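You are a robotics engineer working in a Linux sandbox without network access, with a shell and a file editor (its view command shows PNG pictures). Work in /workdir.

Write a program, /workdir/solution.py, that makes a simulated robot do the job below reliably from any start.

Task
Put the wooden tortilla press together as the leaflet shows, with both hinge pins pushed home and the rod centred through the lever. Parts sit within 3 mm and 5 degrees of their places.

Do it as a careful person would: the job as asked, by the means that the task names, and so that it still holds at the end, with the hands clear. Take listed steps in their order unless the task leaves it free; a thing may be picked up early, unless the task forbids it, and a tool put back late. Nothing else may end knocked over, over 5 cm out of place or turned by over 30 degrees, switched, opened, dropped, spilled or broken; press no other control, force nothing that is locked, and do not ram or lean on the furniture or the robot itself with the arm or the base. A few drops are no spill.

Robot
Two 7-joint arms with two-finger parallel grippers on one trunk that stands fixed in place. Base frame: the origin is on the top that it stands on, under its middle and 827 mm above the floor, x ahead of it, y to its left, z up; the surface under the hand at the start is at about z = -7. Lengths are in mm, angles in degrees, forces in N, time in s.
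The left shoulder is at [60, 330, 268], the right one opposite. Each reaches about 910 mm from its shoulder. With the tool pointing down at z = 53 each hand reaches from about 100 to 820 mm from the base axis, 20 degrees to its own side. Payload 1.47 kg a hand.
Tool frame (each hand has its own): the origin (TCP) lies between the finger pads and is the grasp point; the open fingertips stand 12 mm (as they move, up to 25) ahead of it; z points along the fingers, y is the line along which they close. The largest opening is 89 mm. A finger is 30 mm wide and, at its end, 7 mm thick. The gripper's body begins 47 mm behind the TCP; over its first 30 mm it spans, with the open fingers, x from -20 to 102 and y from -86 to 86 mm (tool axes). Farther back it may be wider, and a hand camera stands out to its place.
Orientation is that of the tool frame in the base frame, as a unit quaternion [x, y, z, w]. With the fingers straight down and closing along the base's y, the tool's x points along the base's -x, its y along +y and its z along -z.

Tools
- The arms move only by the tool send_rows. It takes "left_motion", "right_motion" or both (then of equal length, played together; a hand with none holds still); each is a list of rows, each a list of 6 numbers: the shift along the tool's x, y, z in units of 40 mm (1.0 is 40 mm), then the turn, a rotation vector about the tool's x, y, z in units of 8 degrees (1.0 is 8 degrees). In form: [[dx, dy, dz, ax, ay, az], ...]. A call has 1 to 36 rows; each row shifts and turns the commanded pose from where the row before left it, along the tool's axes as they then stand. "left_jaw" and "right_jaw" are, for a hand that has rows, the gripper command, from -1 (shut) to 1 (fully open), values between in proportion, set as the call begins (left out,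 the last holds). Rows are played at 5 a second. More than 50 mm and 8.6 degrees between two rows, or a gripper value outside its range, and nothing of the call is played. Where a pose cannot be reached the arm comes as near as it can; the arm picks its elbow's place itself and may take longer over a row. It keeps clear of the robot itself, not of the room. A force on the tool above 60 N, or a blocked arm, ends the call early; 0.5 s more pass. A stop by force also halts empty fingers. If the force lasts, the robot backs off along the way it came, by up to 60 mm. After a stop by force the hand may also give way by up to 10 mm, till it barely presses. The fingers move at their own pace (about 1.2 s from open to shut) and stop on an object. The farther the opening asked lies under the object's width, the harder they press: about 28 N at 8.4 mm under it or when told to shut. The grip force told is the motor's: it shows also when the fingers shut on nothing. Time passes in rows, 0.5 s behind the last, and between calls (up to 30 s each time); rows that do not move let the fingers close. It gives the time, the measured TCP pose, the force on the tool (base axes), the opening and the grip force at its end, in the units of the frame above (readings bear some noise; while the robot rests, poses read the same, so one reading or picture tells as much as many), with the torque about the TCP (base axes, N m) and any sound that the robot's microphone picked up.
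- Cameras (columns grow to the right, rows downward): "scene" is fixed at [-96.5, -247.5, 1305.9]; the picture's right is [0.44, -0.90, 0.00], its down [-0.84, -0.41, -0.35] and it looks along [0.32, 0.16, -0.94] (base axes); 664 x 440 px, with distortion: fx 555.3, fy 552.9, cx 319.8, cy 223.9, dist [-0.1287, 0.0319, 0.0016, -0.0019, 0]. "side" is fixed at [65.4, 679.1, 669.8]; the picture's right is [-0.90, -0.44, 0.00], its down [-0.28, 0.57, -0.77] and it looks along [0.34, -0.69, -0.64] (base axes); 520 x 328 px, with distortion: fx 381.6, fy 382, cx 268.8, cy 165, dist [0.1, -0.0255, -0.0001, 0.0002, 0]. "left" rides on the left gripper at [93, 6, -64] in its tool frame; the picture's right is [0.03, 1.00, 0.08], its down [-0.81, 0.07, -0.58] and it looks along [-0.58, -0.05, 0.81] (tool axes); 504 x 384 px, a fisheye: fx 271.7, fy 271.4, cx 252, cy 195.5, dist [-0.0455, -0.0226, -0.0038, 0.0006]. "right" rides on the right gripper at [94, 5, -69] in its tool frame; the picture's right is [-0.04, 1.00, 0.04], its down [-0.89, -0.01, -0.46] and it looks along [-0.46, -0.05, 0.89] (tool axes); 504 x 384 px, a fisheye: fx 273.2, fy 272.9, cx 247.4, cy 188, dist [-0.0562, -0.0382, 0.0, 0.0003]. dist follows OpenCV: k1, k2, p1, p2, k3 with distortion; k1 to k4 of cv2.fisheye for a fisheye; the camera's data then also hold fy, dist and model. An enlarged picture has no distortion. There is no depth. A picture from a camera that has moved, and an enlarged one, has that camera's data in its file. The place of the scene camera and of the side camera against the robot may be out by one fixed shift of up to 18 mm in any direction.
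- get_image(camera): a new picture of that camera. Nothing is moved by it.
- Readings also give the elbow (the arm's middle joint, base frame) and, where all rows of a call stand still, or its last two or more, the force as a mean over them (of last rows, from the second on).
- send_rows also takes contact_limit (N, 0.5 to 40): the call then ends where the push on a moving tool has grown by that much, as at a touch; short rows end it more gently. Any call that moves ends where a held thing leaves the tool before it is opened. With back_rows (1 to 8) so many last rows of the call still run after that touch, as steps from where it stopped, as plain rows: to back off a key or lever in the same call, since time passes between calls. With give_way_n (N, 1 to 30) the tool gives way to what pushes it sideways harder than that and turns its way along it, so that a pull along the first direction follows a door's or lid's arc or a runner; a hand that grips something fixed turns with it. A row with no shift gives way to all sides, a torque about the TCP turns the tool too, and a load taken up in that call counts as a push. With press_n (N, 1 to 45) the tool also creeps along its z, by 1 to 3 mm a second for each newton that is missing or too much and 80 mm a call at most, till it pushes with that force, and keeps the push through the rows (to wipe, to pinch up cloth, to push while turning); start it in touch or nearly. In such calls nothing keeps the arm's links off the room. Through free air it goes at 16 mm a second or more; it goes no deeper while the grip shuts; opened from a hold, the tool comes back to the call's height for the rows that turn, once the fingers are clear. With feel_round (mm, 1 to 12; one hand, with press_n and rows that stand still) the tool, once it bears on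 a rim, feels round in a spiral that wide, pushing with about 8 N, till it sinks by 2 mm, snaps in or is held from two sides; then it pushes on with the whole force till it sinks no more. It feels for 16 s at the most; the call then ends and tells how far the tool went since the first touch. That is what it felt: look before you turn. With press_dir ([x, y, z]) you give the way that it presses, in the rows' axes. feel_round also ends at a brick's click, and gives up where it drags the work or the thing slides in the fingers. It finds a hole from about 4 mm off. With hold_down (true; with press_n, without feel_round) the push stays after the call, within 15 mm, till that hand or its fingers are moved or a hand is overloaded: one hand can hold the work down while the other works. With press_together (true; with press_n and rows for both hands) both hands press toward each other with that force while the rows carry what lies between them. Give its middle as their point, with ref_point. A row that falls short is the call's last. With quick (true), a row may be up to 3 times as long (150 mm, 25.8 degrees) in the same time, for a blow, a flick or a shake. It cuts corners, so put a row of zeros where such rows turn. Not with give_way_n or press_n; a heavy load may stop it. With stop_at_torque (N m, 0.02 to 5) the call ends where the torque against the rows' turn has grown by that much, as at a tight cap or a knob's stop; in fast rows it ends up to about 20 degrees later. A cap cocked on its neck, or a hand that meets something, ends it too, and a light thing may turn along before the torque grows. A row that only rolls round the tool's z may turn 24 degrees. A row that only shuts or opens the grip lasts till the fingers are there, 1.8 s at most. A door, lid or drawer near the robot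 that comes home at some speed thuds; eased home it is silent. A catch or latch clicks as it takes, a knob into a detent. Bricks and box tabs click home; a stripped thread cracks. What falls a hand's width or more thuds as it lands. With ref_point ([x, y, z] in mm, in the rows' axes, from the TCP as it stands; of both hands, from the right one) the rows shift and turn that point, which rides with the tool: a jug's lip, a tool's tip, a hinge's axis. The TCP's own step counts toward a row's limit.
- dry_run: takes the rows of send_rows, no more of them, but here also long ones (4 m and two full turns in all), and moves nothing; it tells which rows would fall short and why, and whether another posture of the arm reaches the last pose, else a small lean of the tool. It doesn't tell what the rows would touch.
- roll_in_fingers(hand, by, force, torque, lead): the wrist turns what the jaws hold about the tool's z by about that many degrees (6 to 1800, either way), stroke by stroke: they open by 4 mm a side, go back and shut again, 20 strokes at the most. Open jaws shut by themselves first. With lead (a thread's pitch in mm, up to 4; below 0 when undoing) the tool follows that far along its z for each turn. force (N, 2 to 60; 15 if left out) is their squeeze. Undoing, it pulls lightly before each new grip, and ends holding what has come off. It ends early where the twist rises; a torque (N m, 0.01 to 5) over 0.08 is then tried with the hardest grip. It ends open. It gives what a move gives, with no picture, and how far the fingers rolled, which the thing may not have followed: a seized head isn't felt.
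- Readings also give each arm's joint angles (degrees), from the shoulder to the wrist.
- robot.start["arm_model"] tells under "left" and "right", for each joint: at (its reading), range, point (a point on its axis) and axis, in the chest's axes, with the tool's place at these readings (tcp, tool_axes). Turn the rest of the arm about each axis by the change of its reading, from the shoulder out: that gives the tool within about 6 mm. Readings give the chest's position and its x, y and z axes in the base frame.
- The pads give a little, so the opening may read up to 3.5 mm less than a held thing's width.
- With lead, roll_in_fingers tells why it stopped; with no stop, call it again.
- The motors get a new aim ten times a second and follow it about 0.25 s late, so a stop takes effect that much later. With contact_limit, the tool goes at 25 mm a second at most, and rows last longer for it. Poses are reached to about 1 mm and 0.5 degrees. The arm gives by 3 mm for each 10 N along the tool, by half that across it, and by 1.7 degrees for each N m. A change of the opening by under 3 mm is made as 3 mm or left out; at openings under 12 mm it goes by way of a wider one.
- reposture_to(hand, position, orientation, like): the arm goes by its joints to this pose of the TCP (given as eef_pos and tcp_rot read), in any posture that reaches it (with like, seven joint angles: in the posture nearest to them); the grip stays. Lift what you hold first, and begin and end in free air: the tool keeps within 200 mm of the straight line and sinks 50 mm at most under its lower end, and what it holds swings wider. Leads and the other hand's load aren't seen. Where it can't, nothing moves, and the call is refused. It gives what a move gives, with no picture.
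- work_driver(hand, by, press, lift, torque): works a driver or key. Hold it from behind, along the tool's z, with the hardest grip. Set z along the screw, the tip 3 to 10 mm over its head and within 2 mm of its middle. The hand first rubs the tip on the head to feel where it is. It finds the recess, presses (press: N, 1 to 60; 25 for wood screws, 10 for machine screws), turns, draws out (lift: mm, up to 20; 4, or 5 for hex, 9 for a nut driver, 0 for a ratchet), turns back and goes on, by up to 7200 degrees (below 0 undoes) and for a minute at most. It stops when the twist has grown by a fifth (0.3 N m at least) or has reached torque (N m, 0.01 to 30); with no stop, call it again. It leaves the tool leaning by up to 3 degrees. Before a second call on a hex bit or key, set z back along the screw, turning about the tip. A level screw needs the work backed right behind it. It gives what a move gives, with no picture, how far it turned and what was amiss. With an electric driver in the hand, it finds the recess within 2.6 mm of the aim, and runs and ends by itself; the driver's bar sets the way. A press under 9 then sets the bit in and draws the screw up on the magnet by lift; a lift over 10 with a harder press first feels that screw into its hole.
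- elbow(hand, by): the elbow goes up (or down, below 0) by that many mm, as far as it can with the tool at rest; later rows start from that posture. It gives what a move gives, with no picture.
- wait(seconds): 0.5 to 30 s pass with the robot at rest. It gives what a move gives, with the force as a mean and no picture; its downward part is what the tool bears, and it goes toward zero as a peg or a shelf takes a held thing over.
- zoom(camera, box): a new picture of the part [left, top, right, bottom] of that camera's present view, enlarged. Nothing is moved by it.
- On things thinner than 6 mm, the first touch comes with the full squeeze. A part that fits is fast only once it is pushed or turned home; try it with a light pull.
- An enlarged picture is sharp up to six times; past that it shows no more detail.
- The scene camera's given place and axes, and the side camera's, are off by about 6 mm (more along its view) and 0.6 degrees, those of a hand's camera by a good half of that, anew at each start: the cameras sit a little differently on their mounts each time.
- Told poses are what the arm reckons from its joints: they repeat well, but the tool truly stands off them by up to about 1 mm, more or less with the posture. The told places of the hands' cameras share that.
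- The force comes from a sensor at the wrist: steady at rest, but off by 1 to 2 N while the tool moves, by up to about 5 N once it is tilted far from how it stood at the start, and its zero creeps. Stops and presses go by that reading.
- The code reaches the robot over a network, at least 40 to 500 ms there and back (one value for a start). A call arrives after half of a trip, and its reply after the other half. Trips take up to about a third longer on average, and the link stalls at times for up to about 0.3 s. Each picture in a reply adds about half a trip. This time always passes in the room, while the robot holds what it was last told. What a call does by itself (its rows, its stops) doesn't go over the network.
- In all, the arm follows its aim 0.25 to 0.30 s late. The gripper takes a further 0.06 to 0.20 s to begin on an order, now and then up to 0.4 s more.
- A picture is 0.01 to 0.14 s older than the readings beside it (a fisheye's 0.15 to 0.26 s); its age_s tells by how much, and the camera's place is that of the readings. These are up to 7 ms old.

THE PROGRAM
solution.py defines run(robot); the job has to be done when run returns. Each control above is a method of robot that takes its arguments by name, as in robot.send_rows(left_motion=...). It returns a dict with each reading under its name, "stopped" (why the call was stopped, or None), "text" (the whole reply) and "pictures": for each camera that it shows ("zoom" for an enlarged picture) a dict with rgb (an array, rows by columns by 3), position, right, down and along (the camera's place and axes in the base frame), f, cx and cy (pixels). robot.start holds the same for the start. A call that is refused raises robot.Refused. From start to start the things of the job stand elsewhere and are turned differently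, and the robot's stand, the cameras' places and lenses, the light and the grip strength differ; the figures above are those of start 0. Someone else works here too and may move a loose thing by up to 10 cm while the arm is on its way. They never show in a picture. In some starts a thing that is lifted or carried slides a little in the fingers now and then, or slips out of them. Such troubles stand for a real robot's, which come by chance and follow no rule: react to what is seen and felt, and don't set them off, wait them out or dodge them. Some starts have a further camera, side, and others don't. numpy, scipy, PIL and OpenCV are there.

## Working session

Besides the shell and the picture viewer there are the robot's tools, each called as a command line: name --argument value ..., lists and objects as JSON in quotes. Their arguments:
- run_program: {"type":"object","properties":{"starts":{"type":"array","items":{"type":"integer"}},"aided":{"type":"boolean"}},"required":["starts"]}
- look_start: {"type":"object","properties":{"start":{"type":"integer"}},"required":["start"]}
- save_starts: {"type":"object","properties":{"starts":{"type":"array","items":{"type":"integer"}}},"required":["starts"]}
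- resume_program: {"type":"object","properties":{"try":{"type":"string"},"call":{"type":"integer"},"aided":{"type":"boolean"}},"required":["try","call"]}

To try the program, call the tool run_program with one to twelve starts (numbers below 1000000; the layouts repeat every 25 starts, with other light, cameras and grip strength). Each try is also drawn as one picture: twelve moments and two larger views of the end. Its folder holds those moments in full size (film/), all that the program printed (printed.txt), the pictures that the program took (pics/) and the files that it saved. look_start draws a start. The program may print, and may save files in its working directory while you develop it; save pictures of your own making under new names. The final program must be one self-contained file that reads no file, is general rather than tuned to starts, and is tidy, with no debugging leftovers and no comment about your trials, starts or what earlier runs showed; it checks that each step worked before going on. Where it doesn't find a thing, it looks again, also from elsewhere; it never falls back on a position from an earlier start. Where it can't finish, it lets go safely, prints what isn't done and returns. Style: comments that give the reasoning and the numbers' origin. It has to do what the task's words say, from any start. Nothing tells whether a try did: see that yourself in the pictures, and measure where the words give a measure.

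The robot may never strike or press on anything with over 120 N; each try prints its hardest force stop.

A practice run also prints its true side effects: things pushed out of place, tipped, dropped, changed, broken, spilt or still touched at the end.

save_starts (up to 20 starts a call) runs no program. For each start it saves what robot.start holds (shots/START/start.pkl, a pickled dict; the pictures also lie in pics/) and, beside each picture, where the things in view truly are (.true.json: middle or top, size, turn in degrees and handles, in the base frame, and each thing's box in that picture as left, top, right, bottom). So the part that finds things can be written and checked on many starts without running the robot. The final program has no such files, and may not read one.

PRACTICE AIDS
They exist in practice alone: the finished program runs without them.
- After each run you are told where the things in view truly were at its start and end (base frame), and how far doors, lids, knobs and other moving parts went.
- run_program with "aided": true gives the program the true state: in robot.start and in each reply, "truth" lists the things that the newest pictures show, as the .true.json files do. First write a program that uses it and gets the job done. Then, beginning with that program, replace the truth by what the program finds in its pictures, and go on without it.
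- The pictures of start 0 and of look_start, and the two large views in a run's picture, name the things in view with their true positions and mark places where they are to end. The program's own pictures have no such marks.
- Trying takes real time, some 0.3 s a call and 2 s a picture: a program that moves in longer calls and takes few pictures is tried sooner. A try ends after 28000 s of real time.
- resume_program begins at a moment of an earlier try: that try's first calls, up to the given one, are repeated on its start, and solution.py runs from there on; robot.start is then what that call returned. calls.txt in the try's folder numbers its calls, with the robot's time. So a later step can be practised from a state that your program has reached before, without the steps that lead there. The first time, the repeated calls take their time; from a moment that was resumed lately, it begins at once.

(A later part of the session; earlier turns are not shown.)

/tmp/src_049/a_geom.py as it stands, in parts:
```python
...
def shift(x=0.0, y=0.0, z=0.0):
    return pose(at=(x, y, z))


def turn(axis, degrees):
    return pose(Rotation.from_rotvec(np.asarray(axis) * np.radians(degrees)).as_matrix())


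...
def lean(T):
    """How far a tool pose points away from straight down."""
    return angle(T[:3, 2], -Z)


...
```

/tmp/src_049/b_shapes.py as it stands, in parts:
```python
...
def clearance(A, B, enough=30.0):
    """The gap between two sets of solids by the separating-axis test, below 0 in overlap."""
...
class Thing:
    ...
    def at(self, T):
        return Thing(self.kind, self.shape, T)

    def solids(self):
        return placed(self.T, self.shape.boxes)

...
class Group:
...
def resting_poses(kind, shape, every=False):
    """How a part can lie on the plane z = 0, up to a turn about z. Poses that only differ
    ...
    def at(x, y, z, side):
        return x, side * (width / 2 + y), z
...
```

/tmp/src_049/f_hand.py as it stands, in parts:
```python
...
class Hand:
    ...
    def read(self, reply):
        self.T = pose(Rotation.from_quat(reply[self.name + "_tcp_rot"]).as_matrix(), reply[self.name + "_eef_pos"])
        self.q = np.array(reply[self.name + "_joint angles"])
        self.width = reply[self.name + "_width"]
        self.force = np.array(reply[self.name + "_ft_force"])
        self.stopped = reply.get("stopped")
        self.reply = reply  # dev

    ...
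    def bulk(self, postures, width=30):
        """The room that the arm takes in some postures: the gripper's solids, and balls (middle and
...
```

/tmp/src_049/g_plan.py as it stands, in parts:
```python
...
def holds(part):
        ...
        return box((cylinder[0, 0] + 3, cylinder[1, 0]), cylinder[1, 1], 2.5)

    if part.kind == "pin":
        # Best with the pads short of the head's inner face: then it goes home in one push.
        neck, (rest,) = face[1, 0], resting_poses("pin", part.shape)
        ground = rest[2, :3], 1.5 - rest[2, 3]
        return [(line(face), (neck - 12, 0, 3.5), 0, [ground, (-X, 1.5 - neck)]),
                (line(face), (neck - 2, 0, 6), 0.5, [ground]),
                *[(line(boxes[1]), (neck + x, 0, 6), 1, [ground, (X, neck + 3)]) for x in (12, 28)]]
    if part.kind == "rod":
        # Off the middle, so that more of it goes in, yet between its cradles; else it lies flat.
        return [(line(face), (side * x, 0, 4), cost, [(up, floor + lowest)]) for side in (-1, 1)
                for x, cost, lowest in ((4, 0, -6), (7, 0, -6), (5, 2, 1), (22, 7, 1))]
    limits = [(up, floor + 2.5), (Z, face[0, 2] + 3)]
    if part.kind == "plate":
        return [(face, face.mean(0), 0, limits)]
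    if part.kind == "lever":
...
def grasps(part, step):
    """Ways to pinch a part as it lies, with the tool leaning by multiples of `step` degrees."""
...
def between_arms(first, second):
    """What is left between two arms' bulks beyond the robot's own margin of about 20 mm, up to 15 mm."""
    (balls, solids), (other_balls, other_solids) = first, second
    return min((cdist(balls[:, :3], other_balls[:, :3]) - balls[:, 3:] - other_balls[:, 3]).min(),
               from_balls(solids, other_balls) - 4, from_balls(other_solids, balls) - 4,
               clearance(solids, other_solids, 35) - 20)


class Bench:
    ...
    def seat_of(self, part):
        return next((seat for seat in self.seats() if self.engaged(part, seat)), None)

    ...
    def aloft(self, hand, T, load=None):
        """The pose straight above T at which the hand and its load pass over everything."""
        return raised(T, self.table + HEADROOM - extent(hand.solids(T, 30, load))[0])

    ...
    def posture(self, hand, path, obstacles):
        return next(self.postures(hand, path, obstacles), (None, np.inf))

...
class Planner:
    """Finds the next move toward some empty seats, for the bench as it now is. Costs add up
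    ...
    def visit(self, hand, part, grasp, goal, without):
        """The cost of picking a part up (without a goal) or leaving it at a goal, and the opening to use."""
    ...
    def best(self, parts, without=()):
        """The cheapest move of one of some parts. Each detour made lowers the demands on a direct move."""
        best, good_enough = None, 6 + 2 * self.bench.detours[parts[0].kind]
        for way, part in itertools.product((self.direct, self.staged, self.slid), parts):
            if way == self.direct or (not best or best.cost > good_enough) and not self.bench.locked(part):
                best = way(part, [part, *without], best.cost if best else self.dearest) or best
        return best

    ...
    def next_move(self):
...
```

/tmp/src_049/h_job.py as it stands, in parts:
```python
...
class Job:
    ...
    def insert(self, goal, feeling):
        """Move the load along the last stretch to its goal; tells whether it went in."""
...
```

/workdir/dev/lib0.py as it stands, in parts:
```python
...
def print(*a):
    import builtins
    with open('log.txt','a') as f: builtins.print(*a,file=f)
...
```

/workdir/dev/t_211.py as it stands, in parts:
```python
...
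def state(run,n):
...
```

```bash
cd /workdir && for d in runs/0*_start*; do st=${d##*start}; m=$((st%25)); if [ $m = 11 -o $m = 22 ] && [ -f $d/log.txt ]; then echo "== $d"; grep -E "MOVE (pin|rod)|TROUBLE|DRY" $d/log.txt | sed 's/  */ /g' | cut -c1-170; fi; done; echo; grep -E "MOVE pin .*False" runs/0[345]*/log.txt | sed 's/  */ /g; s/runs.//; s/.log.txt//' | cut -c1-190
```

```text
== runs/010_start11
== runs/027_start11
 465 TROUBLE Trouble('the short post lies otherwise than thought')
 862 MOVE pin right 3.11 [442.39 151.18 30.01] -> [435.17 -27.24 39.42] True lean 9 15 [-37.27 0. 19.09] [ 0.97 -0. 0.26] 32.6698
 894 TROUBLE Trouble('the pin lies otherwise than thought')
 906 MOVE pin left 3.05 [448.45 158.21 29.87] -> [431.24 93.1 39.69] True lean 13 0 [-31.25 0. 18.96] [-1. 0. -0.] 32.6698
1189 MOVE pin left 13.26 [ 181.66 -318.85 20.85] -> [400. 0. 55.91] False lean 53 54 [-15.32 0. 20.47] [ 0.5 -0. 0.87] 23.4088
1245 TROUBLE Trouble('no free way for the arm')
1276 MOVE pin left 12.6 [ 182.63 -319.51 17.79] -> [400. 0. 55.91] False lean 51 54 [-15.32 0. 20.47] [ 0.5 -0. 0.87] 23.4088
1326 TROUBLE Trouble('no free way for the arm')
1357 MOVE pin left 13.94 [ 182.51 -319.31 17.46] -> [400. 0. 55.91] False lean 51 54 [-15.32 0. 20.47] [ 0.5 -0. 0.87] 15.4088
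1403 TROUBLE Trouble('no free way for the arm')
1439 MOVE pin left 13.38 [ 182.46 -319.32 17.84] -> [400. 0. 55.91] False lean 51 54 [-15.32 0. 20.47] [ 0.5 -0. 0.87] 23.4088
1489 TROUBLE Trouble('no free way for the arm')
1523 MOVE pin left 13.23 [ 182.51 -319.58 18.06] -> [400. 0. 55.91] False lean 51 54 [-15.32 0. 20.47] [ 0.5 -0. 0.87] 23.4088
1575 TROUBLE Trouble('no free way for the arm')
1661 MOVE pin left 11.15 [ 182.39 -307.95 23.99] -> [400. 0. 55.91] False lean 31 34 [-26.2 -5.37 26.05] [-0.79 0.16 -0.59] 32.6698
1737 TROUBLE Lost('the hand met something')
2074 MOVE pin left 11.69 [ 183.84 -326.56 24.98] -> [400. 160. 6.16] False lean 28 28 [-10.38 5.36 26. ] [-0.87 -0.13 -0.48] 23.4088
2136 TROUBLE Lost('stopped (left hand): the arm was blocked (arm near the other arm); the commanded pose is now the measured one')
2399 MOVE pin left 12.53 [ 180.72 -321.44 22.52] -> [400. 0. 56.11] False lean 38 39 [-13.03 0. 22.67] [ 0.71 -0. 0.71] 23.4088
2450 TROUBLE Trouble('no free way for the arm')
2476 MOVE pin left 11.73 [ 181.84 -321.17 20.56] -> [400. 0. 56.11] False lean 38 39 [-13.03 0. 22.67] [ 0.71 -0. 0.71] 23.4088
2513 TROUBLE Trouble('no free way for the arm')
2545 MOVE pin left 13.52 [ 182.48 -319.3 17.94] -> [400. 0. 56.11] False lean 51 54 [-15.32 0. 20.47] [ 0.5 -0. 0.87] 23.4088
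2586 TROUBLE Trouble('no free way for the arm')
== runs/028_start11
== runs/029_start11
== runs/030_start11
 703 MOVE pin right 2.89 [443.02 151.7 30.19] -> [435.17 -27.47 39.26] True lean 6 15 [-37.27 0. 19.09] [ 0.97 -0. 0.26] 32.6698
 723 TROUBLE Trouble('the pin lies otherwise than thought')
 736 MOVE pin right 3.06 [444.56 154.6 31.9 ] -> [435.88 -26.12 39.47] True lean 1 15 [-37.27 0. 19.09] [ 0.97 -0. 0.26] 32.6698
 898 MOVE pin left 11.25 [ 183.81 -326.69 26.34] -> [400. 20. 56.13] False lean 27 28 [-10.38 5.36 26. ] [-0.87 -0.13 -0.48] 23.4088
 935 TROUBLE Trouble('the pin lies otherwise than thought')
 956 MOVE pin left 11.56 [ 183.52 -319.27 17.77] -> [400. 20. 56.13] False lean 51 54 [-15.32 0. 20.47] [ 0.5 -0. 0.87] 23.4088
 982 TROUBLE NoWay('out of reach')
 996 MOVE pin left 11.98 [ 184.31 -326.94 22.22] -> [400. 20. 56.13] False lean 25 28 [-10.38 5.36 26. ] [-0.87 -0.13 -0.48] 15.4088
1024 DRY row 1, 2, 3, 4, 5, 6 (row 1: the arm would meet the robot's body; short by 20.0 mm and 0.0 degrees; no clear posture reaches the last pose from here)
1025 DRY row 1, 2, 3, 4, 5, 6 (row 1: the arm would meet the robot's body; short by 20.0 mm and 0.0 degrees; no clear posture reaches the last pose from here)
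1026 DRY row 1, 2, 3, 4, 5, 6 (row 1: the arm would meet the robot's body; short by 20.0 mm and 0.0 degrees; no clear posture reaches the last pose from here)
1026 DRY row 1, 2, 3, 4, 5, 6 (row 1: the arm would meet the robot's body; short by 20.0 mm and 0.0 degrees; no clear posture reaches the last pose from here)
1026 TROUBLE NoWay('out of reach')
1029 MOVE pin left 12.7 [ 182.52 -309.66 24.48] -> [430.48 113.19 39.67] True lean 25 30 [-24.52 -5.35 25.98] [-0.87 0.13 -0.48] 32.6698
1048 DRY short: row 3, 4, 5, 6 (row 3: the arm would meet the robot's body; short by 17.0 mm and 0.0 degrees; another posture of the arm reaches the last pose)
1048 DRY short: row 3, 4, 5, 6 (row 3: the arm would meet the robot's body; short by 17.0 mm and 0.0 degrees; another posture of the arm reaches the last pose)
1049 DRY short: row 3, 4, 5, 6 (row 3: the arm would meet the robot's body; short by 17.0 mm and 0.0 degrees; another posture of the arm reaches the last pose)
1049 DRY short: row 3, 4, 5, 6 (row 3: the arm would meet the robot's body; short by 17.0 mm and 0.0 degrees; another posture of the arm reaches the last pose)
1049 TROUBLE NoWay('out of reach')
1147 MOVE pin left 6.94 [ 183.45 -308.54 24.82] -> [431.62 112.88 39.31] True lean 32 38 [-26.2 -5.37 26.05] [-0.79 0.16 -0.59] 32.6698
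1183 DRY short: row 3, 4, 5, 6 (row 3: the arm would meet the robot's body; short by 16.0 mm and 0.0 degrees; another posture of the arm reaches the last pose)
1183 DRY short: row 3, 4, 5, 6 (row 3: the arm would meet the robot's body; short by 16.0 mm and 0.0 degrees; another posture of the arm reaches the last pose)
1184 DRY short: row 3, 4, 5, 6 (row 3: the arm would meet the robot's body; short by 16.0 mm and 0.0 degrees; another posture of the arm reaches the last pose)
1184 DRY short: row 3, 4, 5, 6 (row 3: the arm would meet the robot's body; short by 16.0 mm and 0.0 degrees; another posture of the arm reaches the last pose)
1184 TROUBLE NoWay('out of reach')
1200 TROUBLE Lost('no hand can bring a pin to its place')
1526 MOVE pin left 6.59 [ 184.01 -310.08 25.77] -> [429.85 113.05 39.77] True lean 25 37 [-24.24 -2.39 24.15] [-0.87 0.07 -0.5 ] 32.6698
1582 TROUBLE Trouble('the pin lies otherwise than thought')
1674 MOVE pin left 12.29 [ 183.63 -324.13 21.28] -> [400. 20. 55.93] False lean 30 32 [-11.79 2.48 24.85] [-0.79 -0.08 -0.6 ] 15.4088
1717 TROUBLE NoWay('out of reach')
1821 MOVE pin left 11.82 [ 181.74 -322.58 19.72] -> [400. 20. 55.93] False lean 29 31 [-11.57 0. 23.07] [-0.79 0. -0.61] 15.4088
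1856 TROUBLE NoWay('out of reach')
1956 MOVE pin left 11.2 [ 182.71 -325.62 21.14] -> [ 400. -140. 6.31] False lean 23 25 [-10.16 2.47 24.75] [-0.87 -0.07 -0.5 ] 15.4088
1992 TROUBLE NoWay('out of reach')
== runs/033_start61
 650 MOVE pin right 3.74 [457.86 165.24 27.43] -> [437.63 -45.68 39.21] True lean 3 15 [-20.21 -0. 20.18] [ 0.97 -0. 0.26] 32.7004
 785 MOVE pin right 1.01 [440.96 -92.8 52.02] -> [438.51 -26.78 39.51] True lean 4 0 [-45.73 -0. 17.33] [ 1. -0. -0.] 0
 922 MOVE pin left 13.52 [ 179.74 -307.56 25.81] -> [433.1 112.96 39.33] True lean 27 30 [-24.59 -6.96 25.96] [-0.87 0.13 -0.48] 32.7004
1104 MOVE pin left 0.93 [428.68 155.28 56.1 ] -> [431.22 94.61 40.27] True lean 0 0 [-45.73 -0. 17.33] [-1. 0. -0.] 0
1667 MOVE rod left 6.13 [ 229.08 -248.66 30.97] -> [230.09 -17.99 79.42] True lean 0 0 [-4. 0. 17.92] [-1. 0. -0.] 23.4224
1751 MOVE rod left 0.3 [231.63 -85.76 88.47] -> [227.72 25.47 79.06] True lean 4 0 [-58.91 -0. 17.33] [-1. 0. -0.] 0
== runs/034_start86
 487 MOVE pin right 2.9 [443.96 152.54 30.3 ] -> [435.67 -27.26 39.91] True lean 4 15 [-37.28 0. 19.09] [ 0.97 -0. 0.26] 32.686
 686 MOVE pin left 12.76 [ 180.67 -308.73 27.57] -> [430.38 112.85 40.04] True lean 27 30 [-24.58 -6.96 25.97] [-0.87 0.13 -0.48] 32.686
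 852 MOVE pin left 0.82 [427.16 160.18 53.48] -> [431.52 94.16 39.59] True lean 2 0 [-45.71 -0. 17.33] [-1. 0. -0.] 0
1245 MOVE rod left 6.18 [ 229.55 -249.77 30.56] -> [229.05 -17.79 81.23] True lean 0 0 [ 4. -0. 17.92] [ 1. -0. -0.] 23.416
1363 MOVE rod left 0.23 [234.63 -86.97 89.19] -> [228.06 24.6 80.68] True lean 5 0 [58.87 -0. 17.33] [ 1. -0. -0.] 0
== runs/036_start111
 845 MOVE pin right 3.18 [445.92 153.38 31.28] -> [435.01 -28.77 39.22] True lean 1 15 [-37.28 0. 19.09] [ 0.97 -0. 0.26] 32.684200000000004
 881 TROUBLE Lost('a part slipped out of the fingers')
1048 MOVE pin left 4.25 [502.97 197.85 19.15] -> [430.55 110.38 39.73] True lean 9 21 [-20.2 0. 20.19] [-0.97 0. -0.26] 32.684200000000004
1216 MOVE pin left 0.72 [429.08 153.35 57.48] -> [432.27 92.24 40.15] True lean 0 0 [-45.2 -0. 17.33] [-1. 0. -0.] 0
1398 MOVE pin left 13.35 [ 182.84 -317.86 21.1 ] -> [400. 0. 56.16] False lean 53 54 [-15.33 0. 20.46] [ 0.5 -0. 0.87] 23.4152
1456 TROUBLE Lost('the fingers missed the pin')
1901 MOVE pin left 9.91 [ 184.88 -309.19 25.43] -> [400. 0. 56.24] False lean 25 25 [-24.26 -3.18 24.15] [-0.87 0.07 -0.5 ] 32.684200000000004
2000 MOVE pin right 4.09 [367. 3.53 78.94] -> [436.01 -30.12 39.76] True lean 9 15 [-37.28 0. 19.09] [-0.97 0. -0.26] 32.684200000000004
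2423 MOVE rod left 6.15 [ 228.68 -243.79 30.7 ] -> [230.43 -21.21 79.72] True lean 0 15 [-4. 0. 17.92] [ 1. -0. -0.] 23.4152
2525 MOVE rod left 0.89 [233.95 -81.4 92.58] -> [229.2 23.94 80.6 ] True lean 4 0 [-58.36 -0. 17.33] [-1. 0. -0.] 0
== runs/038_start22
 411 TROUBLE Lost('the fingers missed the short post')
 883 MOVE pin right 3.0 [530.76 111.92 31.37] -> [ 483.83 -111.92 42.8 ] True lean 9 15 [-37.62 0. 18.91] [ 0.97 -0. 0.26] 33.071200000000005
1015 MOVE pin left 10.69 [ 185.5 -316.77 26.06] -> [502.45 28.09 43.16] True lean 22 24 [-19.42 10.03 24.21] [0.99 0.05 0.12] 25.0712
1057 TROUBLE Lost('the hand met something')
1185 MOVE pin left 10.83 [ 185.79 -316.9 25.52] -> [502.26 27.96 43.15] True lean 22 24 [-19.42 10.03 24.21] [0.99 0.05 0.12] 25.0712
1239 TROUBLE Lost('the hand met something')
1375 MOVE pin left 11.08 [ 185.66 -317.16 25.41] -> [502.24 27.81 43.15] True lean 22 11 [-19.42 10.03 24.21] [0.99 0.05 0.12] 25.0712
1432 TROUBLE Lost('the hand met something')
1613 MOVE pin left 3.23 [ 172.04 -310.01 38.59] -> [ 167.84 -298.27 -0.57] False lean 20 20 [-26.57 -3.88 36.5 ] [-0.05 0.94 -0.35] 0
1798 MOVE pin left 4.0 [ 171.27 -311.51 38.13] -> [ 167.73 -299.81 -1.12] False lean 20 20 [-26.81 -3.89 36.5 ] [-0.02 0.94 -0.35] 0
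2036 MOVE pin left 12.05 [ 184.45 -322.36 25.8 ] -> [502.4 27.57 43.24] True lean 22 11 [-19.42 10.03 24.21] [0.99 0.05 0.12] 25.0712
2086 DRY mm and 0.0 degrees; no clear posture reaches the last pose from here; it does with the tool turned by [-10.0, 10.0, 4.0] degrees about the base axes)
2087 DRY mm and 0.0 degrees; no clear posture reaches the last pose from here; it does with the tool turned by [-10.0, 10.0, 4.0] degrees about the base axes)
2088 DRY mm and 0.0 degrees; no clear posture reaches the last pose from here; it does with the tool turned by [-10.0, 10.0, 4.0] degrees about the base axes)
2088 DRY mm and 0.0 degrees; no clear posture reaches the last pose from here; it does with the tool turned by [-10.0, 10.0, 4.0] degrees about the base axes)
2088 TROUBLE NoWay('out of reach')
2173 MOVE pin right 22.32 [ 178.68 -358.64 20.96] -> [440. -20. 59.54] False lean 59 59 [17.3 3.24 24.64] [-0.61 0.1 0.79] 15.5872
2258 MOVE pin left 4.9 [446.62 8.22 86.49] -> [500.71 11.01 42.68] True lean 16 30 [-31.6 6.21 23.16] [-1. -0. -0.] 33.071200000000005
2387 MOVE pin left 0.99 [511.56 58.45 60.66] -> [501.75 11.22 43.92] True lean 15 15 [-45.91 4.49 16.74] [-1. -0. -0.] 0
2660 MOVE rod left 4.44 [ 232.51 -282.3 36.92] -> [277.72 -67.67 83.84] True lean 21 15 [ 3.4 -5.73 21.38] [ 0.97 -0.07 0.25] 23.5872
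2732 MOVE rod left 0.16 [ 267.23 -130.82 94.88] -> [283.62 -23.47 84.7 ] True lean 4 0 [59.37 -0. 17.33] [ 1. -0. -0.] 0
== runs/039_start122
1097 TROUBLE Lost('the short post has been moved')
1623 MOVE pin right 3.89 [544.66 122.64 30.57] -> [ 480.68 -130.23 42.36] True lean 9 15 [-20.53 -0. 20. ] [ 0.97 -0. 0.26] 33.089200000000005
1768 MOVE pin right 0.79 [ 475.73 -174.49 59.04] -> [ 483.96 -110.91 43.32] True lean 0 0 [-45.94 -0. 17.33] [ 1. -0. -0.] 0
2014 MOVE pin left 22.68 [ 189.35 -319.84 34.21] -> [ 162.47 -301.09 -0.22] False lean 24 24 [-19.35 11.84 32.53] [0.94 0.12 0.32] 0
2325 TROUBLE Lost('no hand can bring a pin to its place')
2674 MOVE pin left 28.67 [ 183.43 -309.76 32.18] -> [ 169.03 -297.95 0.24] False lean 21 21 [-22.98 10.84 29.77] [ 1. -0. -0.] 0
2996 MOVE pin left 19.92 [ 178.84 -283.21 31.98] -> [ 184.49 -271.96 -0.1 ] False lean 21 21 [-22.98 10.84 29.77] [ 1. -0. -0.] 0
3174 MOVE pin left 9.25 [ 166.45 -242.2 22.88] -> [501.54 12.23 42.74] True lean 9 15 [-37.63 0. 18.9 ] [-0.97 0. -0.26] 25.0892
3454 TROUBLE Trouble('the tall post has turned in the fingers')
3487 TROUBLE Lost('the tall post is not where it was')
3843 MOVE rod left 4.98 [ 238.02 -288.12 33.95] -> [290.76 19.83 84.55] True lean 2 15 [-7. 0. 17.93] [-1. 0. -0.] 23.5952
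3907 MOVE rod left 0.55 [297.42 81.95 97.36] -> [285.18 -22.86 84.65] True lean 4 0 [-59.42 -0. 17.33] [-1. 0. -0.] 0
== runs/039_start136
 967 MOVE pin left 4.2 [449.49 154.6 31.24] -> [431.06 92.13 39.34] True lean 10 8 [-31.26 -2.81 21.36] [-1. 0. -0.] 32.687799999999996
1009 TROUBLE Trouble('the pin lies otherwise than thought')
1044 MOVE pin left 4.56 [451.94 156.1 31.65] -> [431.96 91.27 39.85] True lean 14 8 [-31.26 -2.81 21.36] [-1. 0. -0.] 32.687799999999996
1771 MOVE pin left 15.24 [ 180.09 -306.7 26.3 ] -> [400. 0. 56.1] False lean 34 34 [-26.26 -6.98 26.04] [-0.79 0.16 -0.59] 32.687799999999996
1867 MOVE pin right 4.67 [419.9 19.34 78.88] -> [437.42 -29.23 39.62] True lean 6 0 [-31.26 0. 18.95] [-1. 0. -0.] 32.687799999999996
2315 MOVE rod right 5.7 [ 239.07 -241.28 31.2 ] -> [227.46 69.06 80. ] True lean 30 0 [ 4.13 -10.91 18.89] [ 1. -0. -0.] 23.416800000000002
2388 MOVE rod right 0.18 [222.9 132.27 87.81] -> [228.07 24.55 81.12] True lean 6 0 [58.37 -0. 17.33] [ 1. -0. -0.] 0
== runs/039_start147
 379 TROUBLE Lost('a part slipped out of the fingers')
1011 MOVE pin left 4.24 [547.29 125.05 30.13] -> [502.72 25.29 42.75] True lean 6 0 [-16.81 0. 20.28] [-1. 0. -0.] 33.0856
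1063 TROUBLE Lost('a part slipped out of the fingers')
1254 MOVE pin right 4.1 [554.44 123.07 31.76] -> [ 484. -113.15 42.75] True lean 9 15 [-37.63 0. 18.9 ] [ 0.97 -0. 0.26] 33.0856
1292 TROUBLE Trouble('the pin lies otherwise than thought')
1318 MOVE pin left 4.48 [574.84 128.07 33.13] -> [503.49 27.13 42.57] True lean 9 17 [-20.82 -2.95 22.41] [-0.97 0.03 -0.26] 33.0856
1461 MOVE pin left 0.85 [510.19 69.8 59.03] -> [500.9 8.36 43.45] True lean 0 0 [-45.93 -0. 17.33] [-1. 0. -0.] 0
1735 TROUBLE Lost('no hand can bring a pin to its place')
2146 TROUBLE Lost('no hand can bring a pin to its place')
3058 TROUBLE Lost('no hand can bring a pin to its place')
3492 TROUBLE Lost('no hand can bring a pin to its place')
3996 TROUBLE Lost('no hand can bring a pin to its place')
4486 TROUBLE Lost('no hand can bring a pin to its place')
4913 TROUBLE Lost('no hand can bring a pin to its place')
5364 TROUBLE Lost('no hand can bring a pin to its place')
6053 TROUBLE Lost('no hand can bring a pin to its place')
== runs/041_start147
 580 MOVE pin right 4.09 [544.55 122.5 30.45] -> [ 481.47 -131.85 43.13] True lean 9 15 [-20.53 -0. 20. ] [ 0.97 -0. 0.26] 33.0856
 721 MOVE pin right 0.93 [ 475.6 -174.31 60.55] -> [ 484.44 -113.1 43.22] True lean 0 0 [-45.93 -0. 17.33] [ 1. -0. -0.] 0
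1140 MOVE pin left 23.45 [ 164.56 -330.12 19.3 ] -> [440. -20. 60.09] False lean 53 52 [-1.91 6.83 17.54] [-0.09 -0.61 0.79] 78.26751999999999
< truncated lines 152-164 >
...3600000000002
2034 MOVE rod right 0.18 [300. 80.75 95.63] -> [284.53 -25.47 85.19] True lean 4 0 [-59.41 -0. 17.33] [-1. 0. -0.] 0
2097 MOVE rod right 0.77 [276.88 -84.92 101.56] -> [284.25 -23.96 84.14] True lean 0 0 [59.41 0. 17.33] [-1. 0. -0.] 0
== runs/041_start161
 487 MOVE pin right 4.33 [456.37 163.61 27.85] -> [435.94 -46.49 38.44] True lean 4 15 [-20.19 -0. 20.2 ] [ 0.97 -0. 0.26] 32.675200000000004
 620 MOVE pin right 0.83 [437.43 -88.29 56.59] -> [435.24 -26.43 39.26] True lean 0 0 [-45.19 -0. 17.33] [ 1. -0. -0.] 0
1305 MOVE pin left 11.85 [ 180.17 -307.62 27.14] -> [430.14 113.33 38.94] True lean 34 40 [-26.25 -6.98 26.04] [-0.79 0.16 -0.59] 32.675200000000004
1472 MOVE pin left 0.76 [427.7 157.77 55.1 ] -> [431.38 94.85 39.85] True lean 0 0 [-45.19 -0. 17.33] [-1. 0. -0.] 0
1837 MOVE rod right 5.71 [ 238.75 -241.49 31.39] -> [225.05 68.98 79.31] True lean 30 0 [ 4.04 -11.27 19.51] [ 1. -0. -0.] 23.4112
1892 TROUBLE Lost('a part slipped out of the fingers')
2090 MOVE rod right 7.82 [229.17 157.31 25.52] -> [226.22 67.14 80.21] True lean 0 0 [-5. 0. 22.21] [-1. 0. -0.] 23.4112
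2207 MOVE rod right 0.17 [224.35 126.08 90.72] -> [228.36 24.32 79.83] True lean 3 0 [-58.34 -0. 17.33] [-1. 0. -0.] 0
== runs/041_start197
 911 MOVE pin left 4.25 [547.09 126.96 30.13] -> [503.46 25.51 42.55] True lean 6 0 [-16.8 0. 20.28] [-1. 0. -0.] 33.0802
1087 MOVE pin left 0.66 [509.25 72.3 58.8 ] -> [501.76 7.71 41.47] True lean 0 0 [-45.92 -0. 17.33] [-1. 0. -0.] 0
1322 MOVE pin left 14.69 [ 170.39 -333.24 18.07] -> [500. 80. 8.45] False lean 23 23 [-1.98 -4.27 18.23] [ 0.04 0.92 -0.38] 78.24784
1422 MOVE pin right 4.39 [471.92 85.66 33.12] -> [ 485.38 -114.43 42.87] True lean 9 8 [-31.6 2.79 21.2 ] [-1. -0. -0.] 33.0802
1813 TROUBLE Trouble('the lever lies otherwise than thought')
1856 TROUBLE Trouble('the lever lies otherwise than thought')
1944 MOVE rod left 5.05 [ 238.67 -287.88 35.37] -> [291.07 17.52 85.44] True lean 2 15 [-7. 0. 17.93] [-1. 0. -0.] 23.5912
2032 MOVE rod left 0.53 [296.49 79.13 97.31] -> [285.28 -23.76 84.63] True lean 3 0 [-59.4 -0. 17.33] [-1. 0. -0.] 0
2119 MOVE pin left 0.66 [508.53 56.77 60.14] -> [502.8 8.23 42.81] True lean 0 0 [-45.92 -0. 17.33] [-1. 0. -0.] 0
== runs/044_start172
 720 MOVE pin right 4.17 [543.44 123.75 30.76] -> [ 481.4 -130.27 42.77] True lean 9 15 [-20.51 -0. 20.01] [ 0.97 -0. 0.26] 33.065799999999996
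 872 MOVE pin right 0.9 [ 476.48 -174.3 59.24] -> [ 484.61 -110.77 43.09] True lean 0 0 [-45.9 -0. 17.33] [ 1. -0. -0.] 0
1172 MOVE pin left 15.8 [ 167.59 -329.88 18.29] -> [440. -20. 59.27] False lean 30 30 [-2.02 -1.48 18.62] [ 0.05 0.87 -0.5 ] 78.19536000000001
1324 MOVE pin left 5.06 [442.07 -34.21 82.8 ] -> [503.91 28.61 42.41] True lean 10 8 [-17.04 -2.94 22.31] [-1. 0. -0.] 33.065799999999996
1496 MOVE pin left 0.69 [508.44 71.53 60.21] -> [501.72 11.85 42.88] True lean 0 0 [-45.9 -0. 17.33] [-1. 0. -0.] 0
1686 TROUBLE Trouble('the tall post has turned in the fingers')
1726 TROUBLE Lost('the tall post is not where it was')
2287 TROUBLE Lost('a part slipped out of the fingers')
2689 MOVE rod left 5.1 [ 238.57 -287.33 32.33] -> [289.67 18.37 84.65] True lean 1 15 [-7. 0. 17.93] [-1. 0. -0.] 23.5848
2762 MOVE rod left 0.54 [296.66 79.56 96.63] -> [284.7 -22.61 84.03] True lean 4 0 [-59.36 -0. 17.33] [-1. 0. -0.] 0
== runs/052_start211
 507 MOVE pin right 4.38 [455.18 163.55 29.17] -> [436.31 -44.61 40.25] True lean 9 15 [-20.19 -0. 20.19] [ 0.97 -0. 0.26] 32.6806
 529 TROUBLE Trouble('the pin lies otherwise than thought')
 542 MOVE pin right 4.14 [457.03 165.76 28.98] -> [436.74 -44.65 39.44] True lean 4 15 [-20.19 -0. 20.19] [ 0.97 -0. 0.26] 32.6806
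 562 TROUBLE Trouble('the pin lies otherwise than thought')
 573 MOVE pin right 4.16 [458.23 166.84 29.08] -> [436.74 -44.8 39.61] True lean 0 15 [-20.19 -0. 20.19] [ 0.97 -0. 0.26] 32.6806
 719 MOVE pin right 1.52 [438.62 -92.04 52.23] -> [436.37 -24.9 39.74] True lean 5 0 [-45.2 -0. 17.33] [-1. 0. -0.] 0
 988 MOVE pin left 20.02 [ 180.99 -334.23 21.9 ] -> [400. 20. 56.32] False lean 17 17 [-3.13 6.65 24.8 ] [-0.97 -0.07 -0.25] 15.413599999999999
1047 DRY 0 mm and 0.0 degrees; no clear posture reaches the last pose from here; it does with the tool turned by [-13.0, 7.0, 4.0] degrees about the base axes)
1048 DRY 0 mm and 0.0 degrees; no clear posture reaches the last pose from here; it does with the tool turned by [-13.0, 7.0, 4.0] degrees about the base axes)
1050 DRY 0 mm and 0.0 degrees; no clear posture reaches the last pose from here; it does with the tool turned by [-13.0, 7.0, 4.0] degrees about the base axes)
1050 DRY 0 mm and 0.0 degrees; no clear posture reaches the last pose from here; it does with the tool turned by [-13.0, 7.0, 4.0] degrees about the base axes)
1050 TROUBLE NoWay('out of reach')
1557 MOVE rod left 4.49 [ 228.53 -238.31 33.87] -> [ 420. -140. 2.61] False lean 6 7 [ 6.93 0. 22.43] [-0.99 0. 0.13] 23.4136
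1739 MOVE pin left 12.02 [ 179.6 -309.13 25.04] -> [430.38 115.51 39.37] True lean 34 40 [-26.25 -6.98 26.04] [-0.79 0.16 -0.59] 32.6806
1914 MOVE pin left 1.45 [427.61 158.73 54.49] -> [431.58 95.97 38.89] True lean 0 0 [-45.2 -0. 17.33] [-1. 0. -0.] 0
2458 MOVE rod right 6.72 [ 425.81 -138.84 24.14] -> [225.47 68.68 79.88] True lean 0 0 [ 4.98 -0. 22.1 ] [ 1. -0. -0.] 23.4136
2557 MOVE rod right 0.17 [225. 131.22 91.02] -> [228.28 26.59 81.16] True lean 4 0 [58.35 -0. 17.33] [ 1. -0. -0.] 0

030_start11: 898 MOVE pin left 11.25 [ 183.81 -326.69 26.34] -> [400. 20. 56.13] False lean 27 28 [-10.38 5.36 26. ] [-0.87 -0.13 -0.48] 23.4088
030_start11: 956 MOVE pin left 11.56 [ 183.52 -319.27 17.77] -> [400. 20. 56.13] False lean 51 54 [-15.32 0. 20.47] [ 0.5 -0. 0.87] 23.4088
030_start11: 996 MOVE pin left 11.98 [ 184.31 -326.94 22.22] -> [400. 20. 56.13] False lean 25 28 [-10.38 5.36 26. ] [-0.87 -0.13 -0.48] 15.4088
030_start11:1674 MOVE pin left 12.29 [ 183.63 -324.13 21.28] -> [400. 20. 55.93] False lean 30 32 [-11.79 2.48 24.85] [-0.79 -0.08 -0.6 ] 15.4088
030_start11:1821 MOVE pin left 11.82 [ 181.74 -322.58 19.72] -> [400. 20. 55.93] False lean 29 31 [-11.57 0. 23.07] [-0.79 0. -0.61] 15.4088
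030_start11:1956 MOVE pin left 11.2 [ 182.71 -325.62 21.14] -> [ 400. -140. 6.31] False lean 23 25 [-10.16 2.47 24.75] [-0.87 -0.07 -0.5 ] 15.4088
030_start28: 838 MOVE pin left 9.1 [ 465.71 -227.23 33.54] -> [440. 40. 63.84] False lean 9 9 [-3.9 0. 21.28] [ 0.97 -0. 0.26] 15.8064
030_start34:1226 MOVE pin left 0.97 [464.79 174.47 29.14] -> [498.16 184.33 6.05] False lean 8 8 [-37.25 0. 18.86] [-0.97 0. -0.26] 0
030_start34:1576 MOVE pin left 1.36 [465.93 174.12 28.98] -> [498.66 184.08 5.71] False lean 8 8 [-36.7 -0.01 19.1 ] [-0.97 -0. -0.26] 0
030_start5: 939 MOVE pin right 2.52 [572.52 263.18 29.08] -> [550.58 272.2 6.37] False lean 29 29 [-21.31 5.89 24.28] [-0.87 0.13 0.47] 0
030_start5: 981 MOVE pin left 9.36 [543.62 273.09 31.78] -> [420. 0. 64.83] False lean 10 21 [ 8.92 0. 24.45] [-0.97 0. 0.26] 23.8512
030_start6:1112 MOVE pin right 9.72 [ 429.54 -340.58 28.45] -> [400. -60. 57.38] False lean 6 6 [13.2 0. 22.91] [ 1. -0. -0.] 23.424
033_start52:1162 MOVE pin left 8.84 [ 277.7 -346.38 33.05] -> [400. 0. 11.13] False lean 6 6 [-16.79 0. 20.28] [-1. 0. -0.] 33.065799999999996
033_start56:1128 MOVE pin right 8.84 [ 430.42 -339.67 27.46] -> [400. -60. 57.74] False lean 6 6 [13.18 -0. 22.91] [ 1. -0. -0.] 23.4312
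034_start34: 522 MOVE pin right 0.62 [ 422.09 -361.72 34.56] -> [ 471.64 -380.15 1.79] False lean 0 0 [-22.78 0. 33. ] [ 0.98 -0.18 -0.01] 0
034_start77: 780 MOVE pin left 1.12 [447.05 347.74 40.58] -> [469.4 344.51 7.69] False lean 25 25 [-31.56 6.33 23.55] [ 1. -0. -0.] 0
034_start81: 624 MOVE pin left 0.99 [532.08 257.74 29.96] -> [562.34 270.33 4.28] False lean 5 5 [-36.82 -0.22 19.44] [0.97 0.01 0.26] 0
034_start81: 680 MOVE pin right 9.09 [ 429.48 -339.68 28.15] -> [440. 40. 5.91] False lean 6 6 [13.19 -0. 22.91] [ 1. -0. -0.] 23.4288
034_start83: 898 MOVE pin right 0.47 [ 490.4 -129.34 41.55] -> [ 461.17 -122.23 16.1 ] False lean 16 16 [-31.92 5.89 22.35] [-1. 0. 0.] 0
036_start100: 739 MOVE pin left 0.79 [406.08 336.1 32.91] -> [373.16 350.43 10.2 ] False lean 9 9 [-38.15 0.06 18.68] [-0.97 0. -0.26] 0
036_start102:1330 MOVE pin left 10.51 [ 278.8 -347.2 33.22] -> [400. 0. 10.29] False lean 6 6 [-16.8 0. 20.28] [-1. 0. -0.] 33.0766
036_start103:1160 MOVE pin left 8.93 [ 467.43 -225.61 33.69] -> [420. 40. 64.74] False lean 9 9 [-3.91 0. 21.28] [ 0.97 -0. 0.26] 15.812000000000001
036_start106: 799 MOVE pin left 0.5 [502.16 217.1 27.85] -> [510.83 189.87 5.97] False lean 6 6 [-30.73 -0.25 18.73] [-1. -0.01 0. ] 0
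036_start106:1120 MOVE pin right 9.26 [ 430.7 -340.15 27.87] -> [400. -60. 57.94] False lean 6 6 [13.19 -0. 22.91] [ 1. -0. -0.] 23.4288
036_start106:1394 MOVE pin right 10.5 [ 434.82 -340.71 28.25] -> [400. -60. 56.4] False lean 6 6 [13.19 -0. 22.91] [ 1. -0. -0.] 23.4288
036_start106:2398 MOVE pin left 9.0 [441.59 15.1 92.82] -> [440. 120. 5.77] False lean 57 36 [14.22 -0. 25.76] [ 0.87 -0. -0.5 ] 23.4288
036_start106:2618 MOVE pin left 15.07 [457.97 -16.63 98.79] -> [400. -60. 56.19] False lean 41 44 [21.02 0. 25.93] [-0.79 0. 0.61] 23.4288
036_start107: 507 MOVE pin right 7.75 [447.53 81.63 31.9 ] -> [400. 0. 63.74] False lean 6 6 [12.25 0. 22.38] [-1. 0. -0.] 23.9392
036_start107: 844 MOVE pin left 13.78 [428.53 132.19 57.55] -> [400. 0. 63.25] False lean 47 36 [13.24 0. 25.22] [-0.87 0. 0.5 ] 23.9392
036_start107:1275 MOVE pin left 10.06 [ 198.21 -297.12 34.37] -> [400. 0. 64.26] False lean 16 16 [11.76 -6.86 25.61] [ 1. -0. -0.] 23.9392
036_start111:1398 MOVE pin left 13.35 [ 182.84 -317.86 21.1 ] -> [400. 0. 56.16] False lean 53 54 [-15.33 0. 20.46] [ 0.5 -0. 0.87] 23.4152
036_start111:1901 MOVE pin left 9.91 [ 184.88 -309.19 25.43] -> [400. 0. 56.24] False lean 25 25 [-24.26 -3.18 24.15] [-0.87 0.07 -0.5 ] 32.684200000000004
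037_start13: 676 MOVE pin left 6.49 [ 462.82 -129.67 51.68] -> [400. 0. 60.79] False lean 6 6 [-32.28 0. 18.4 ] [-1. 0. -0.] 33.856
037_start13: 717 MOVE pin left 7.01 [ 462.55 -129.7 50.68] -> [400. 0. 60.79] False lean 6 6 [-32.28 0. 18.4 ] [-1. 0. -0.] 33.856
037_start13: 759 MOVE pin left 6.54 [ 462.83 -116.85 54.4 ] -> [400. 0. 60.29] False lean 12 6 [-17.48 0. 20.29] [-1. 0. -0.] 33.856
037_start13: 874 MOVE pin left 1.68 [406.4 -19.72 89.82] -> [396.11 -0.01 61.02] False lean 33 33 [-24.05 -7.14 26.36] [-0.91 -0.1 0.39] 0
037_start16: 918 MOVE pin left 0.6 [ 304.14 -114.37 38.97] -> [400. -20. 15.46] False lean 10 10 [-23.26 -0.01 21.28] [-0.96 -0. -0.28] 0
038_start13:1053 MOVE pin right 0.59 [ 362.22 -383.6 33.67] -> [ 360.61 -363.75 7.28] False lean 17 17 [-21.63 -6.52 24.14] [-0.97 0.06 -0.25] 0
038_start13:1406 MOVE pin right 0.51 [ 368.47 -380.39 31.88] -> [ 365.53 -364.66 6.28] False lean 17 17 [-17.6 -6.47 23.66] [-1. -0. 0.01] 0
038_start13:1529 MOVE pin right 1.78 [ 367.85 -380.63 32.58] -> [ 365.02 -364.42 6.69] False lean 16 16 [-18.17 -6.44 23.86] [-1. 0. -0.] 0
038_start13:1662 MOVE pin right 1.04 [ 366.78 -384.57 32.54] -> [ 364.95 -364.47 6.72] False lean 17 17 [-21.99 -6.37 23.44] [-0.97 0.06 -0.24] 0
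038_start21:1263 MOVE pin right 6.66 [582.95 -27.14 17.74] -> [400. 0. 60.77] False lean 6 6 [12.51 -0. 22.53] [ 1. -0. -0.] 23.7984
038_start22:1613 MOVE pin left 3.23 [ 172.04 -310.01 38.59] -> [ 167.84 -298.27 -0.57] False lean 20 20 [-26.57 -3.88 36.5 ] [-0.05 0.94 -0.35] 0
038_start22:1798 MOVE pin left 4.0 [ 171.27 -311.51 38.13] -> [ 167.73 -299.81 -1.12] False lean 20 20 [-26.81 -3.89 36.5 ] [-0.02 0.94 -0.35] 0
038_start22:2173 MOVE pin right 22.32 [ 178.68 -358.64 20.96] -> [440. -20. 59.54] False lean 59 59 [17.3 3.24 24.64] [-0.61 0.1 0.79] 15.5872
039_start120:1399 MOVE pin left 10.39 [ 415.03 -239.47 37.77] -> [360. 60. 67.35] False lean 10 10 [ 2.96 3.07 23.3 ] [-1. -0. -0.] 23.8648
039_start120:1793 MOVE pin right 0.76 [ 469.89 -190.3 48.71] -> [440. -60. 14.69] False lean 1 9 [-20.14 0.1 20.43] [ 0.97 -0.01 0.26] 0
039_start121:1179 MOVE pin left 7.61 [580.84 -29.09 20.35] -> [400. 0. 59.27] False lean 10 10 [12.3 3.21 24.38] [-1. -0. -0.] 23.7864
039_start121:1616 MOVE pin right 9.44 [ 405.35 -289.56 28.35] -> [400. 0. 58.93] False lean 9 9 [ 8.86 0. 22.69] [-0.97 0. -0.26] 23.7864
039_start122:2014 MOVE pin left 22.68 [ 189.35 -319.84 34.21] -> [ 162.47 -301.09 -0.22] False lean 24 24 [-19.35 11.84 32.53] [0.94 0.12 0.32] 0
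039_start122:2674 MOVE pin left 28.67 [ 183.43 -309.76 32.18] -> [ 169.03 -297.95 0.24] False lean 21 21 [-22.98 10.84 29.77] [ 1. -0. -0.] 0
039_start122:2996 MOVE pin left 19.92 [ 178.84 -283.21 31.98] -> [ 184.49 -271.96 -0.1 ] False lean 21 21 [-22.98 10.84 29.77] [ 1. -0. -0.] 0
039_start127:1757 MOVE pin left 10.5 [ 275.62 -343.5 35.05] -> [400. 0. 10.9] False lean 10 10 [-17.02 2.94 22.32] [-1. -0. -0.] 33.044200000000004
039_start136:1771 MOVE pin left 15.24 [ 180.09 -306.7 26.3 ] -> [400. 0. 56.1] False lean 34 34 [-26.26 -6.98 26.04] [-0.79 0.16 -0.59] 32.687799999999996
041_start145:1245 MOVE pin left 10.54 [ 420.48 -239.44 37.89] -> [360. 60. 66.97] False lean 10 10 [ 2.93 -3.07 23.29] [-1. 0. -0.] 23.88
041_start147:1140 MOVE pin left 23.45 [ 164.56 -330.12 19.3 ] -> [440. -20. 60.09] False lean 53 52 [-1.91 6.83 17.54] [-0.09 -0.61 0.79] 78.26751999999999
041_start147:1216 MOVE pin left 7.31 [ 165.37 -329.59 18.1 ] -> [ 158.79 -330.04 -0.76] False lean 53 53 [-2.04 6.59 18.76] [-0.09 -0.61 0.79] 0
041_start147:1225 MOVE pin left 2.48 [ 165.37 -329.59 18.1 ] -> [520. 80. 8.56] False lean 53 53 [-2.04 6.59 18.76] [-0.09 -0.61 0.79] 0
041_start152:2174 MOVE pin left 9.03 [460.67 342.1 31.15] -> [ 400. -100. 10.64] False lean 19 6 [-16.77 -0. 20.28] [ 1. -0. -0.] 33.038799999999995
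041_start153:1053 MOVE pin right 11.16 [ 470.09 -233.82 32.57] -> [420. 40. 64.89] False lean 6 6 [ 3.07 0. 21.49] [ 1. -0. -0.] 15.8128
041_start156:1297 MOVE pin right 9.66 [ 427.51 -342.74 29.99] -> [400. -60. 56.1] False lean 10 10 [12.97 -3.26 24.73] [ 1. -0. -0.] 23.4208
041_start156:1511 MOVE pin right 10.53 [ 422.04 -334.42 30.12] -> [400. -60. 55.98] False lean 10 10 [ 3.83 -3.12 23.74] [ 1. -0. -0.] 23.4208
041_start197:1322 MOVE pin left 14.69 [ 170.39 -333.24 18.07] -> [500. 80. 8.45] False lean 23 23 [-1.98 -4.27 18.23] [ 0.04 0.92 -0.38] 78.24784
044_start172:1172 MOVE pin left 15.8 [ 167.59 -329.88 18.29] -> [440. -20. 59.27] False lean 30 30 [-2.02 -1.48 18.62] [ 0.05 0.87 -0.5 ] 78.19536000000001
044_start177:1519 MOVE pin left 10.32 [457.12 342.62 32.41] -> [ 400. -100. 11.06] False lean 6 9 [-20.5 -0. 20.02] [ 0.97 -0. 0.26] 33.0478
044_start178:1286 MOVE pin right 11.01 [ 471.7 -230.87 35.19] -> [440. 40. 63.88] False lean 10 10 [ 3.08 3.08 23.36] [ 1. -0. -0.] 15.8072
044_start181:2165 MOVE pin right 9.79 [ 428. -340.42 27.47] -> [400. -60. 56.08] False lean 6 6 [13.22 -0. 22.93] [ 1. -0. -0.] 23.412
052_start211: 988 MOVE pin left 20.02 [ 180.99 -334.23 21.9 ] -> [400. 20. 56.32] False lean 17 17 [-3.13 6.65 24.8 ] [-0.97 -0.07 -0.25] 15.413599999999999
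```

```bash
cd /workdir && cat > dev/t_211c.py <<'E'
exec(open('/workdir/dev/t_211.py').read().split("\nif __name__")[0])
j,seats=state('052_start211',48);b=j.bench
p,=[t for t in b.loose if t.kind=='pin' and not b.seat_of(t)];rod,=[t for t in b.loose if t.kind=='rod']
rest,=resting_poses('pin',p.shape);rng=np.random.default_rng(int(sys.argv[1]))
_holds=holds
def mk(kind,x):
    def f(part):
        H=_holds(part);neck=part.shape.boxes[0,1,0]
        a=H[1] if kind=='h' else H[-1]
        return [(a[0],(neck+x,0,6),a[2],a[3])]
    return f
SP=[('h',-12),('h',-7),('h',-2),('h',4),('s',12),('s',20),('s',28),('s',36)]
print(SP)
for k in range(12):
    d=rng.normal(size=4)*(2,2,.7,3)
    p.T=shift(176+d[0],-332.5+d[1],b.table+d[2]+.5)@turn(Z,242+d[3])@rest
    row=[]
    for kind,x in SP:
        holds=mk(kind,x);pl=Planner(b,seats);best=(99,0,0)
        for g in grasps(p,7.5):
            T=p.T@g.T
            if g.width>30 or clearance(b.hands[0].solids(T,g.width+8),p.solids(),1)<.3: continue
            for h in b.hands:
                c,_=pl.visit(h,p,g,None,[p,rod])
                if c<np.inf:
                    q,_=b.posture(h,[b.aloft(h,T,p.at(inv(g.T))),T],b.solids([p,rod]))
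                    room=between_arms(h.bulk(q),b.parked[h])
                    if room>-2: best=min(best,(c+g.cost+(lean(T)/40)**2,room,lean(T)))
        row.append('%4.1f/%2.0f/%2.0f'%best if best[0]<99 else '    -     ')
    print(d.round(1),*row,sep='  ',flush=True)
E
(timeout 500 python dev/t_211c.py 1 > v/a.txt 2>&1 &  timeout 500 python dev/t_211c.py 2 > v/b.txt 2>&1; wait); cat v/a.txt v/b.txt
```

```text
[('h', -12), ('h', -7), ('h', -2), ('h', 4), ('s', 12), ('s', 20), ('s', 28), ('s', 36)]
[ 0.7  1.6  0.2 -3.9]      -           -        8.3/ 7/34      -           -        8.5/ 7/47      -           -     
[ 1.8  0.9 -0.4  1.7]      -           -        8.6/ 3/34      -           -        9.0/ 6/47      -           -     
[0.7 0.6 0.  1.6]      -           -        8.5/ 2/34      -           -        8.8/ 5/47   9.0/ 1/61      -     
[-1.5 -0.3 -0.3  1.8]      -           -           -           -           -        9.2/ 2/47      -           -     
[ 0.1 -0.6 -0.5 -0.8]      -           -        8.5/ 3/34      -           -        8.6/ 6/47      -           -     
[ 0.  -0.6  0.9  3. ]      -           -        9.2/-1/34      -           -        9.2/ 2/47      -           -     
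[-5.4 -3.8 -0.1 -1.3]      -           -        6.2/ 3/32   9.4/ 3/54      -        9.8/ 1/54      -           -     
[ 0.4  0.4  1.5 -3.3]      -           -        8.0/ 6/34      -           -        8.4/ 6/47      -           -     
[-0.8  4.1  0.5  2. ]      -           -        8.7/ 2/34      -           -        9.0/ 5/47      -           -     
[-1.  -3.3  0.1  0.3]      -           -        9.0/-0/34      -           -        9.0/ 2/47      -           -     
[-2.5 -1.4 -0.1 -2.8]      -           -        8.2/ 2/34   8.5/ 3/32      -        8.7/ 4/47      -           -     
[-0.2  0.2  0.  -1.5]      -           -        8.3/ 3/34      -           -        8.5/ 6/47      -           -     
[('h', -12), ('h', -7), ('h', -2), ('h', 4), ('s', 12), ('s', 20), ('s', 28), ('s', 36)]
[ 0.4 -1.  -0.3 -7.3]      -           -        8.4/ 9/34      -           -        8.2/-2/25      -           -     
[ 3.6  2.3 -0.2  2.3]      -           -           -           -           -        8.0/-1/46   9.4/ 0/54      -     
[ 0.6 -1.1  0.7 -0.9]      -           -        8.2/ 3/34      -           -        8.6/ 6/47      -           -     
[-0.7 -1.6  0.3 -0.3]      -           -        8.4/ 1/34      -           -        8.8/ 4/47      -           -     
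[ 1.1 -1.2  0.1 -2.7]      -           -        8.4/ 5/34      -           -        8.6/ 7/47      -           -     
[1.7 0.4 0.2 1.2]      -           -        8.4/ 3/34      -           -        8.9/ 6/47   8.8/ 2/61      -     
[-2.   1.6  1.4 -4.9]      -           -        7.8/ 6/34   8.3/ 7/32      -        8.4/ 4/47      -           -     
[-3.5 -3.   0.6  0.4]      -           -           -        8.4/ 5/32      -        9.5/ 3/54      -           -     
[2.2 1.4 0.1 0.9]      -           -        8.4/ 4/34      -           -        8.9/ 7/47   9.9/-1/54      -     
[-0.3  1.7 -0.8 -1.3]      -           -        8.5/ 4/34      -           -        8.6/ 6/47      -           -     
[ 0.5  3.6 -0.5 -3.2]      -           -        8.5/ 7/34      -           -        8.6/ 7/47      -           -     
[-1.1  1.9 -0.2  4. ]      -           -           -           -           -        9.4/ 5/54      -           -     
```

```bash
cd /workdir && python - <<'E'
import sys;sys.path.insert(0,'/workdir');from sub import *
sub('src/g_plan.py',("(X, neck + 3)]) for x in (12, 28)]]","(X, neck + 3)]) for x in (12, 20, 28)]]"))
E
cat > dev/t_211d.py <<'E'
exec(open('/workdir/dev/t_211.py').read().split("\nif __name__")[0])
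j,seats=state('052_start211',48);b=j.bench
p,=[t for t in b.loose if t.kind=='pin' and not b.seat_of(t)]
rest,=resting_poses('pin',p.shape);rng=np.random.default_rng(int(sys.argv[1]))
for k in range(12):
    d=rng.normal(size=4)*(2,2,.7,3);t=time.time()
    p.T=shift(176+d[0],-332.5+d[1],b.table+d[2]+.5)@turn(Z,242+d[3])@rest
    try:
        m=Planner(b,seats).next_move();T=m.part.T@m.grasp.T;h=m.hand
        q,_=b.posture(h,[b.aloft(h,T,m.part.at(inv(m.grasp.T))),T],b.solids([m.part]))
        print(d.round(1),m.part.kind,h.name,round(m.cost,1),'lean',round(lean(T)),'w',round(m.grasp.width),round(m.opening),m.grasp.pinch,'room',round(between_arms(h.bulk(q),b.parked[h]),1),m.grasp.T[:3,3],m.goal.T[:3,3],f'{time.time()-t:.0f}s',flush=True)
    except Trouble as e: print(d.round(1),e,flush=True)
E
(timeout 400 python dev/t_211d.py 1 > v/a.txt 2>&1 &  timeout 400 python dev/t_211d.py 2 > v/b.txt 2>&1; wait); cat v/a.txt v/b.txt
```

```text
[ 0.7  1.6  0.2 -3.9] pin left 17.7 lean 25 w 7 15 True room -3.3 [-2.27  3.37 25.61] [400.    20.    56.32] 173s
[ 1.8  0.9 -0.4  1.7] pin left 18.0 lean 47 w 7 15 True room 5.6 [-6.62  3.22 24.45] [400.    20.    56.32] 177s
[ 0.4 -1.  -0.3 -7.3] pin left 12.3 lean 34 w 17 33 True room 8.7 [-26.25  -6.98  26.04] [430.84 113.96  39.85] 175s
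[ 3.6  2.3 -0.2  2.3] pin left 17.4 lean 46 w 7 23 True room -1.3 [-6.39  0.   22.66] [400.    20.    56.32] 175s
```

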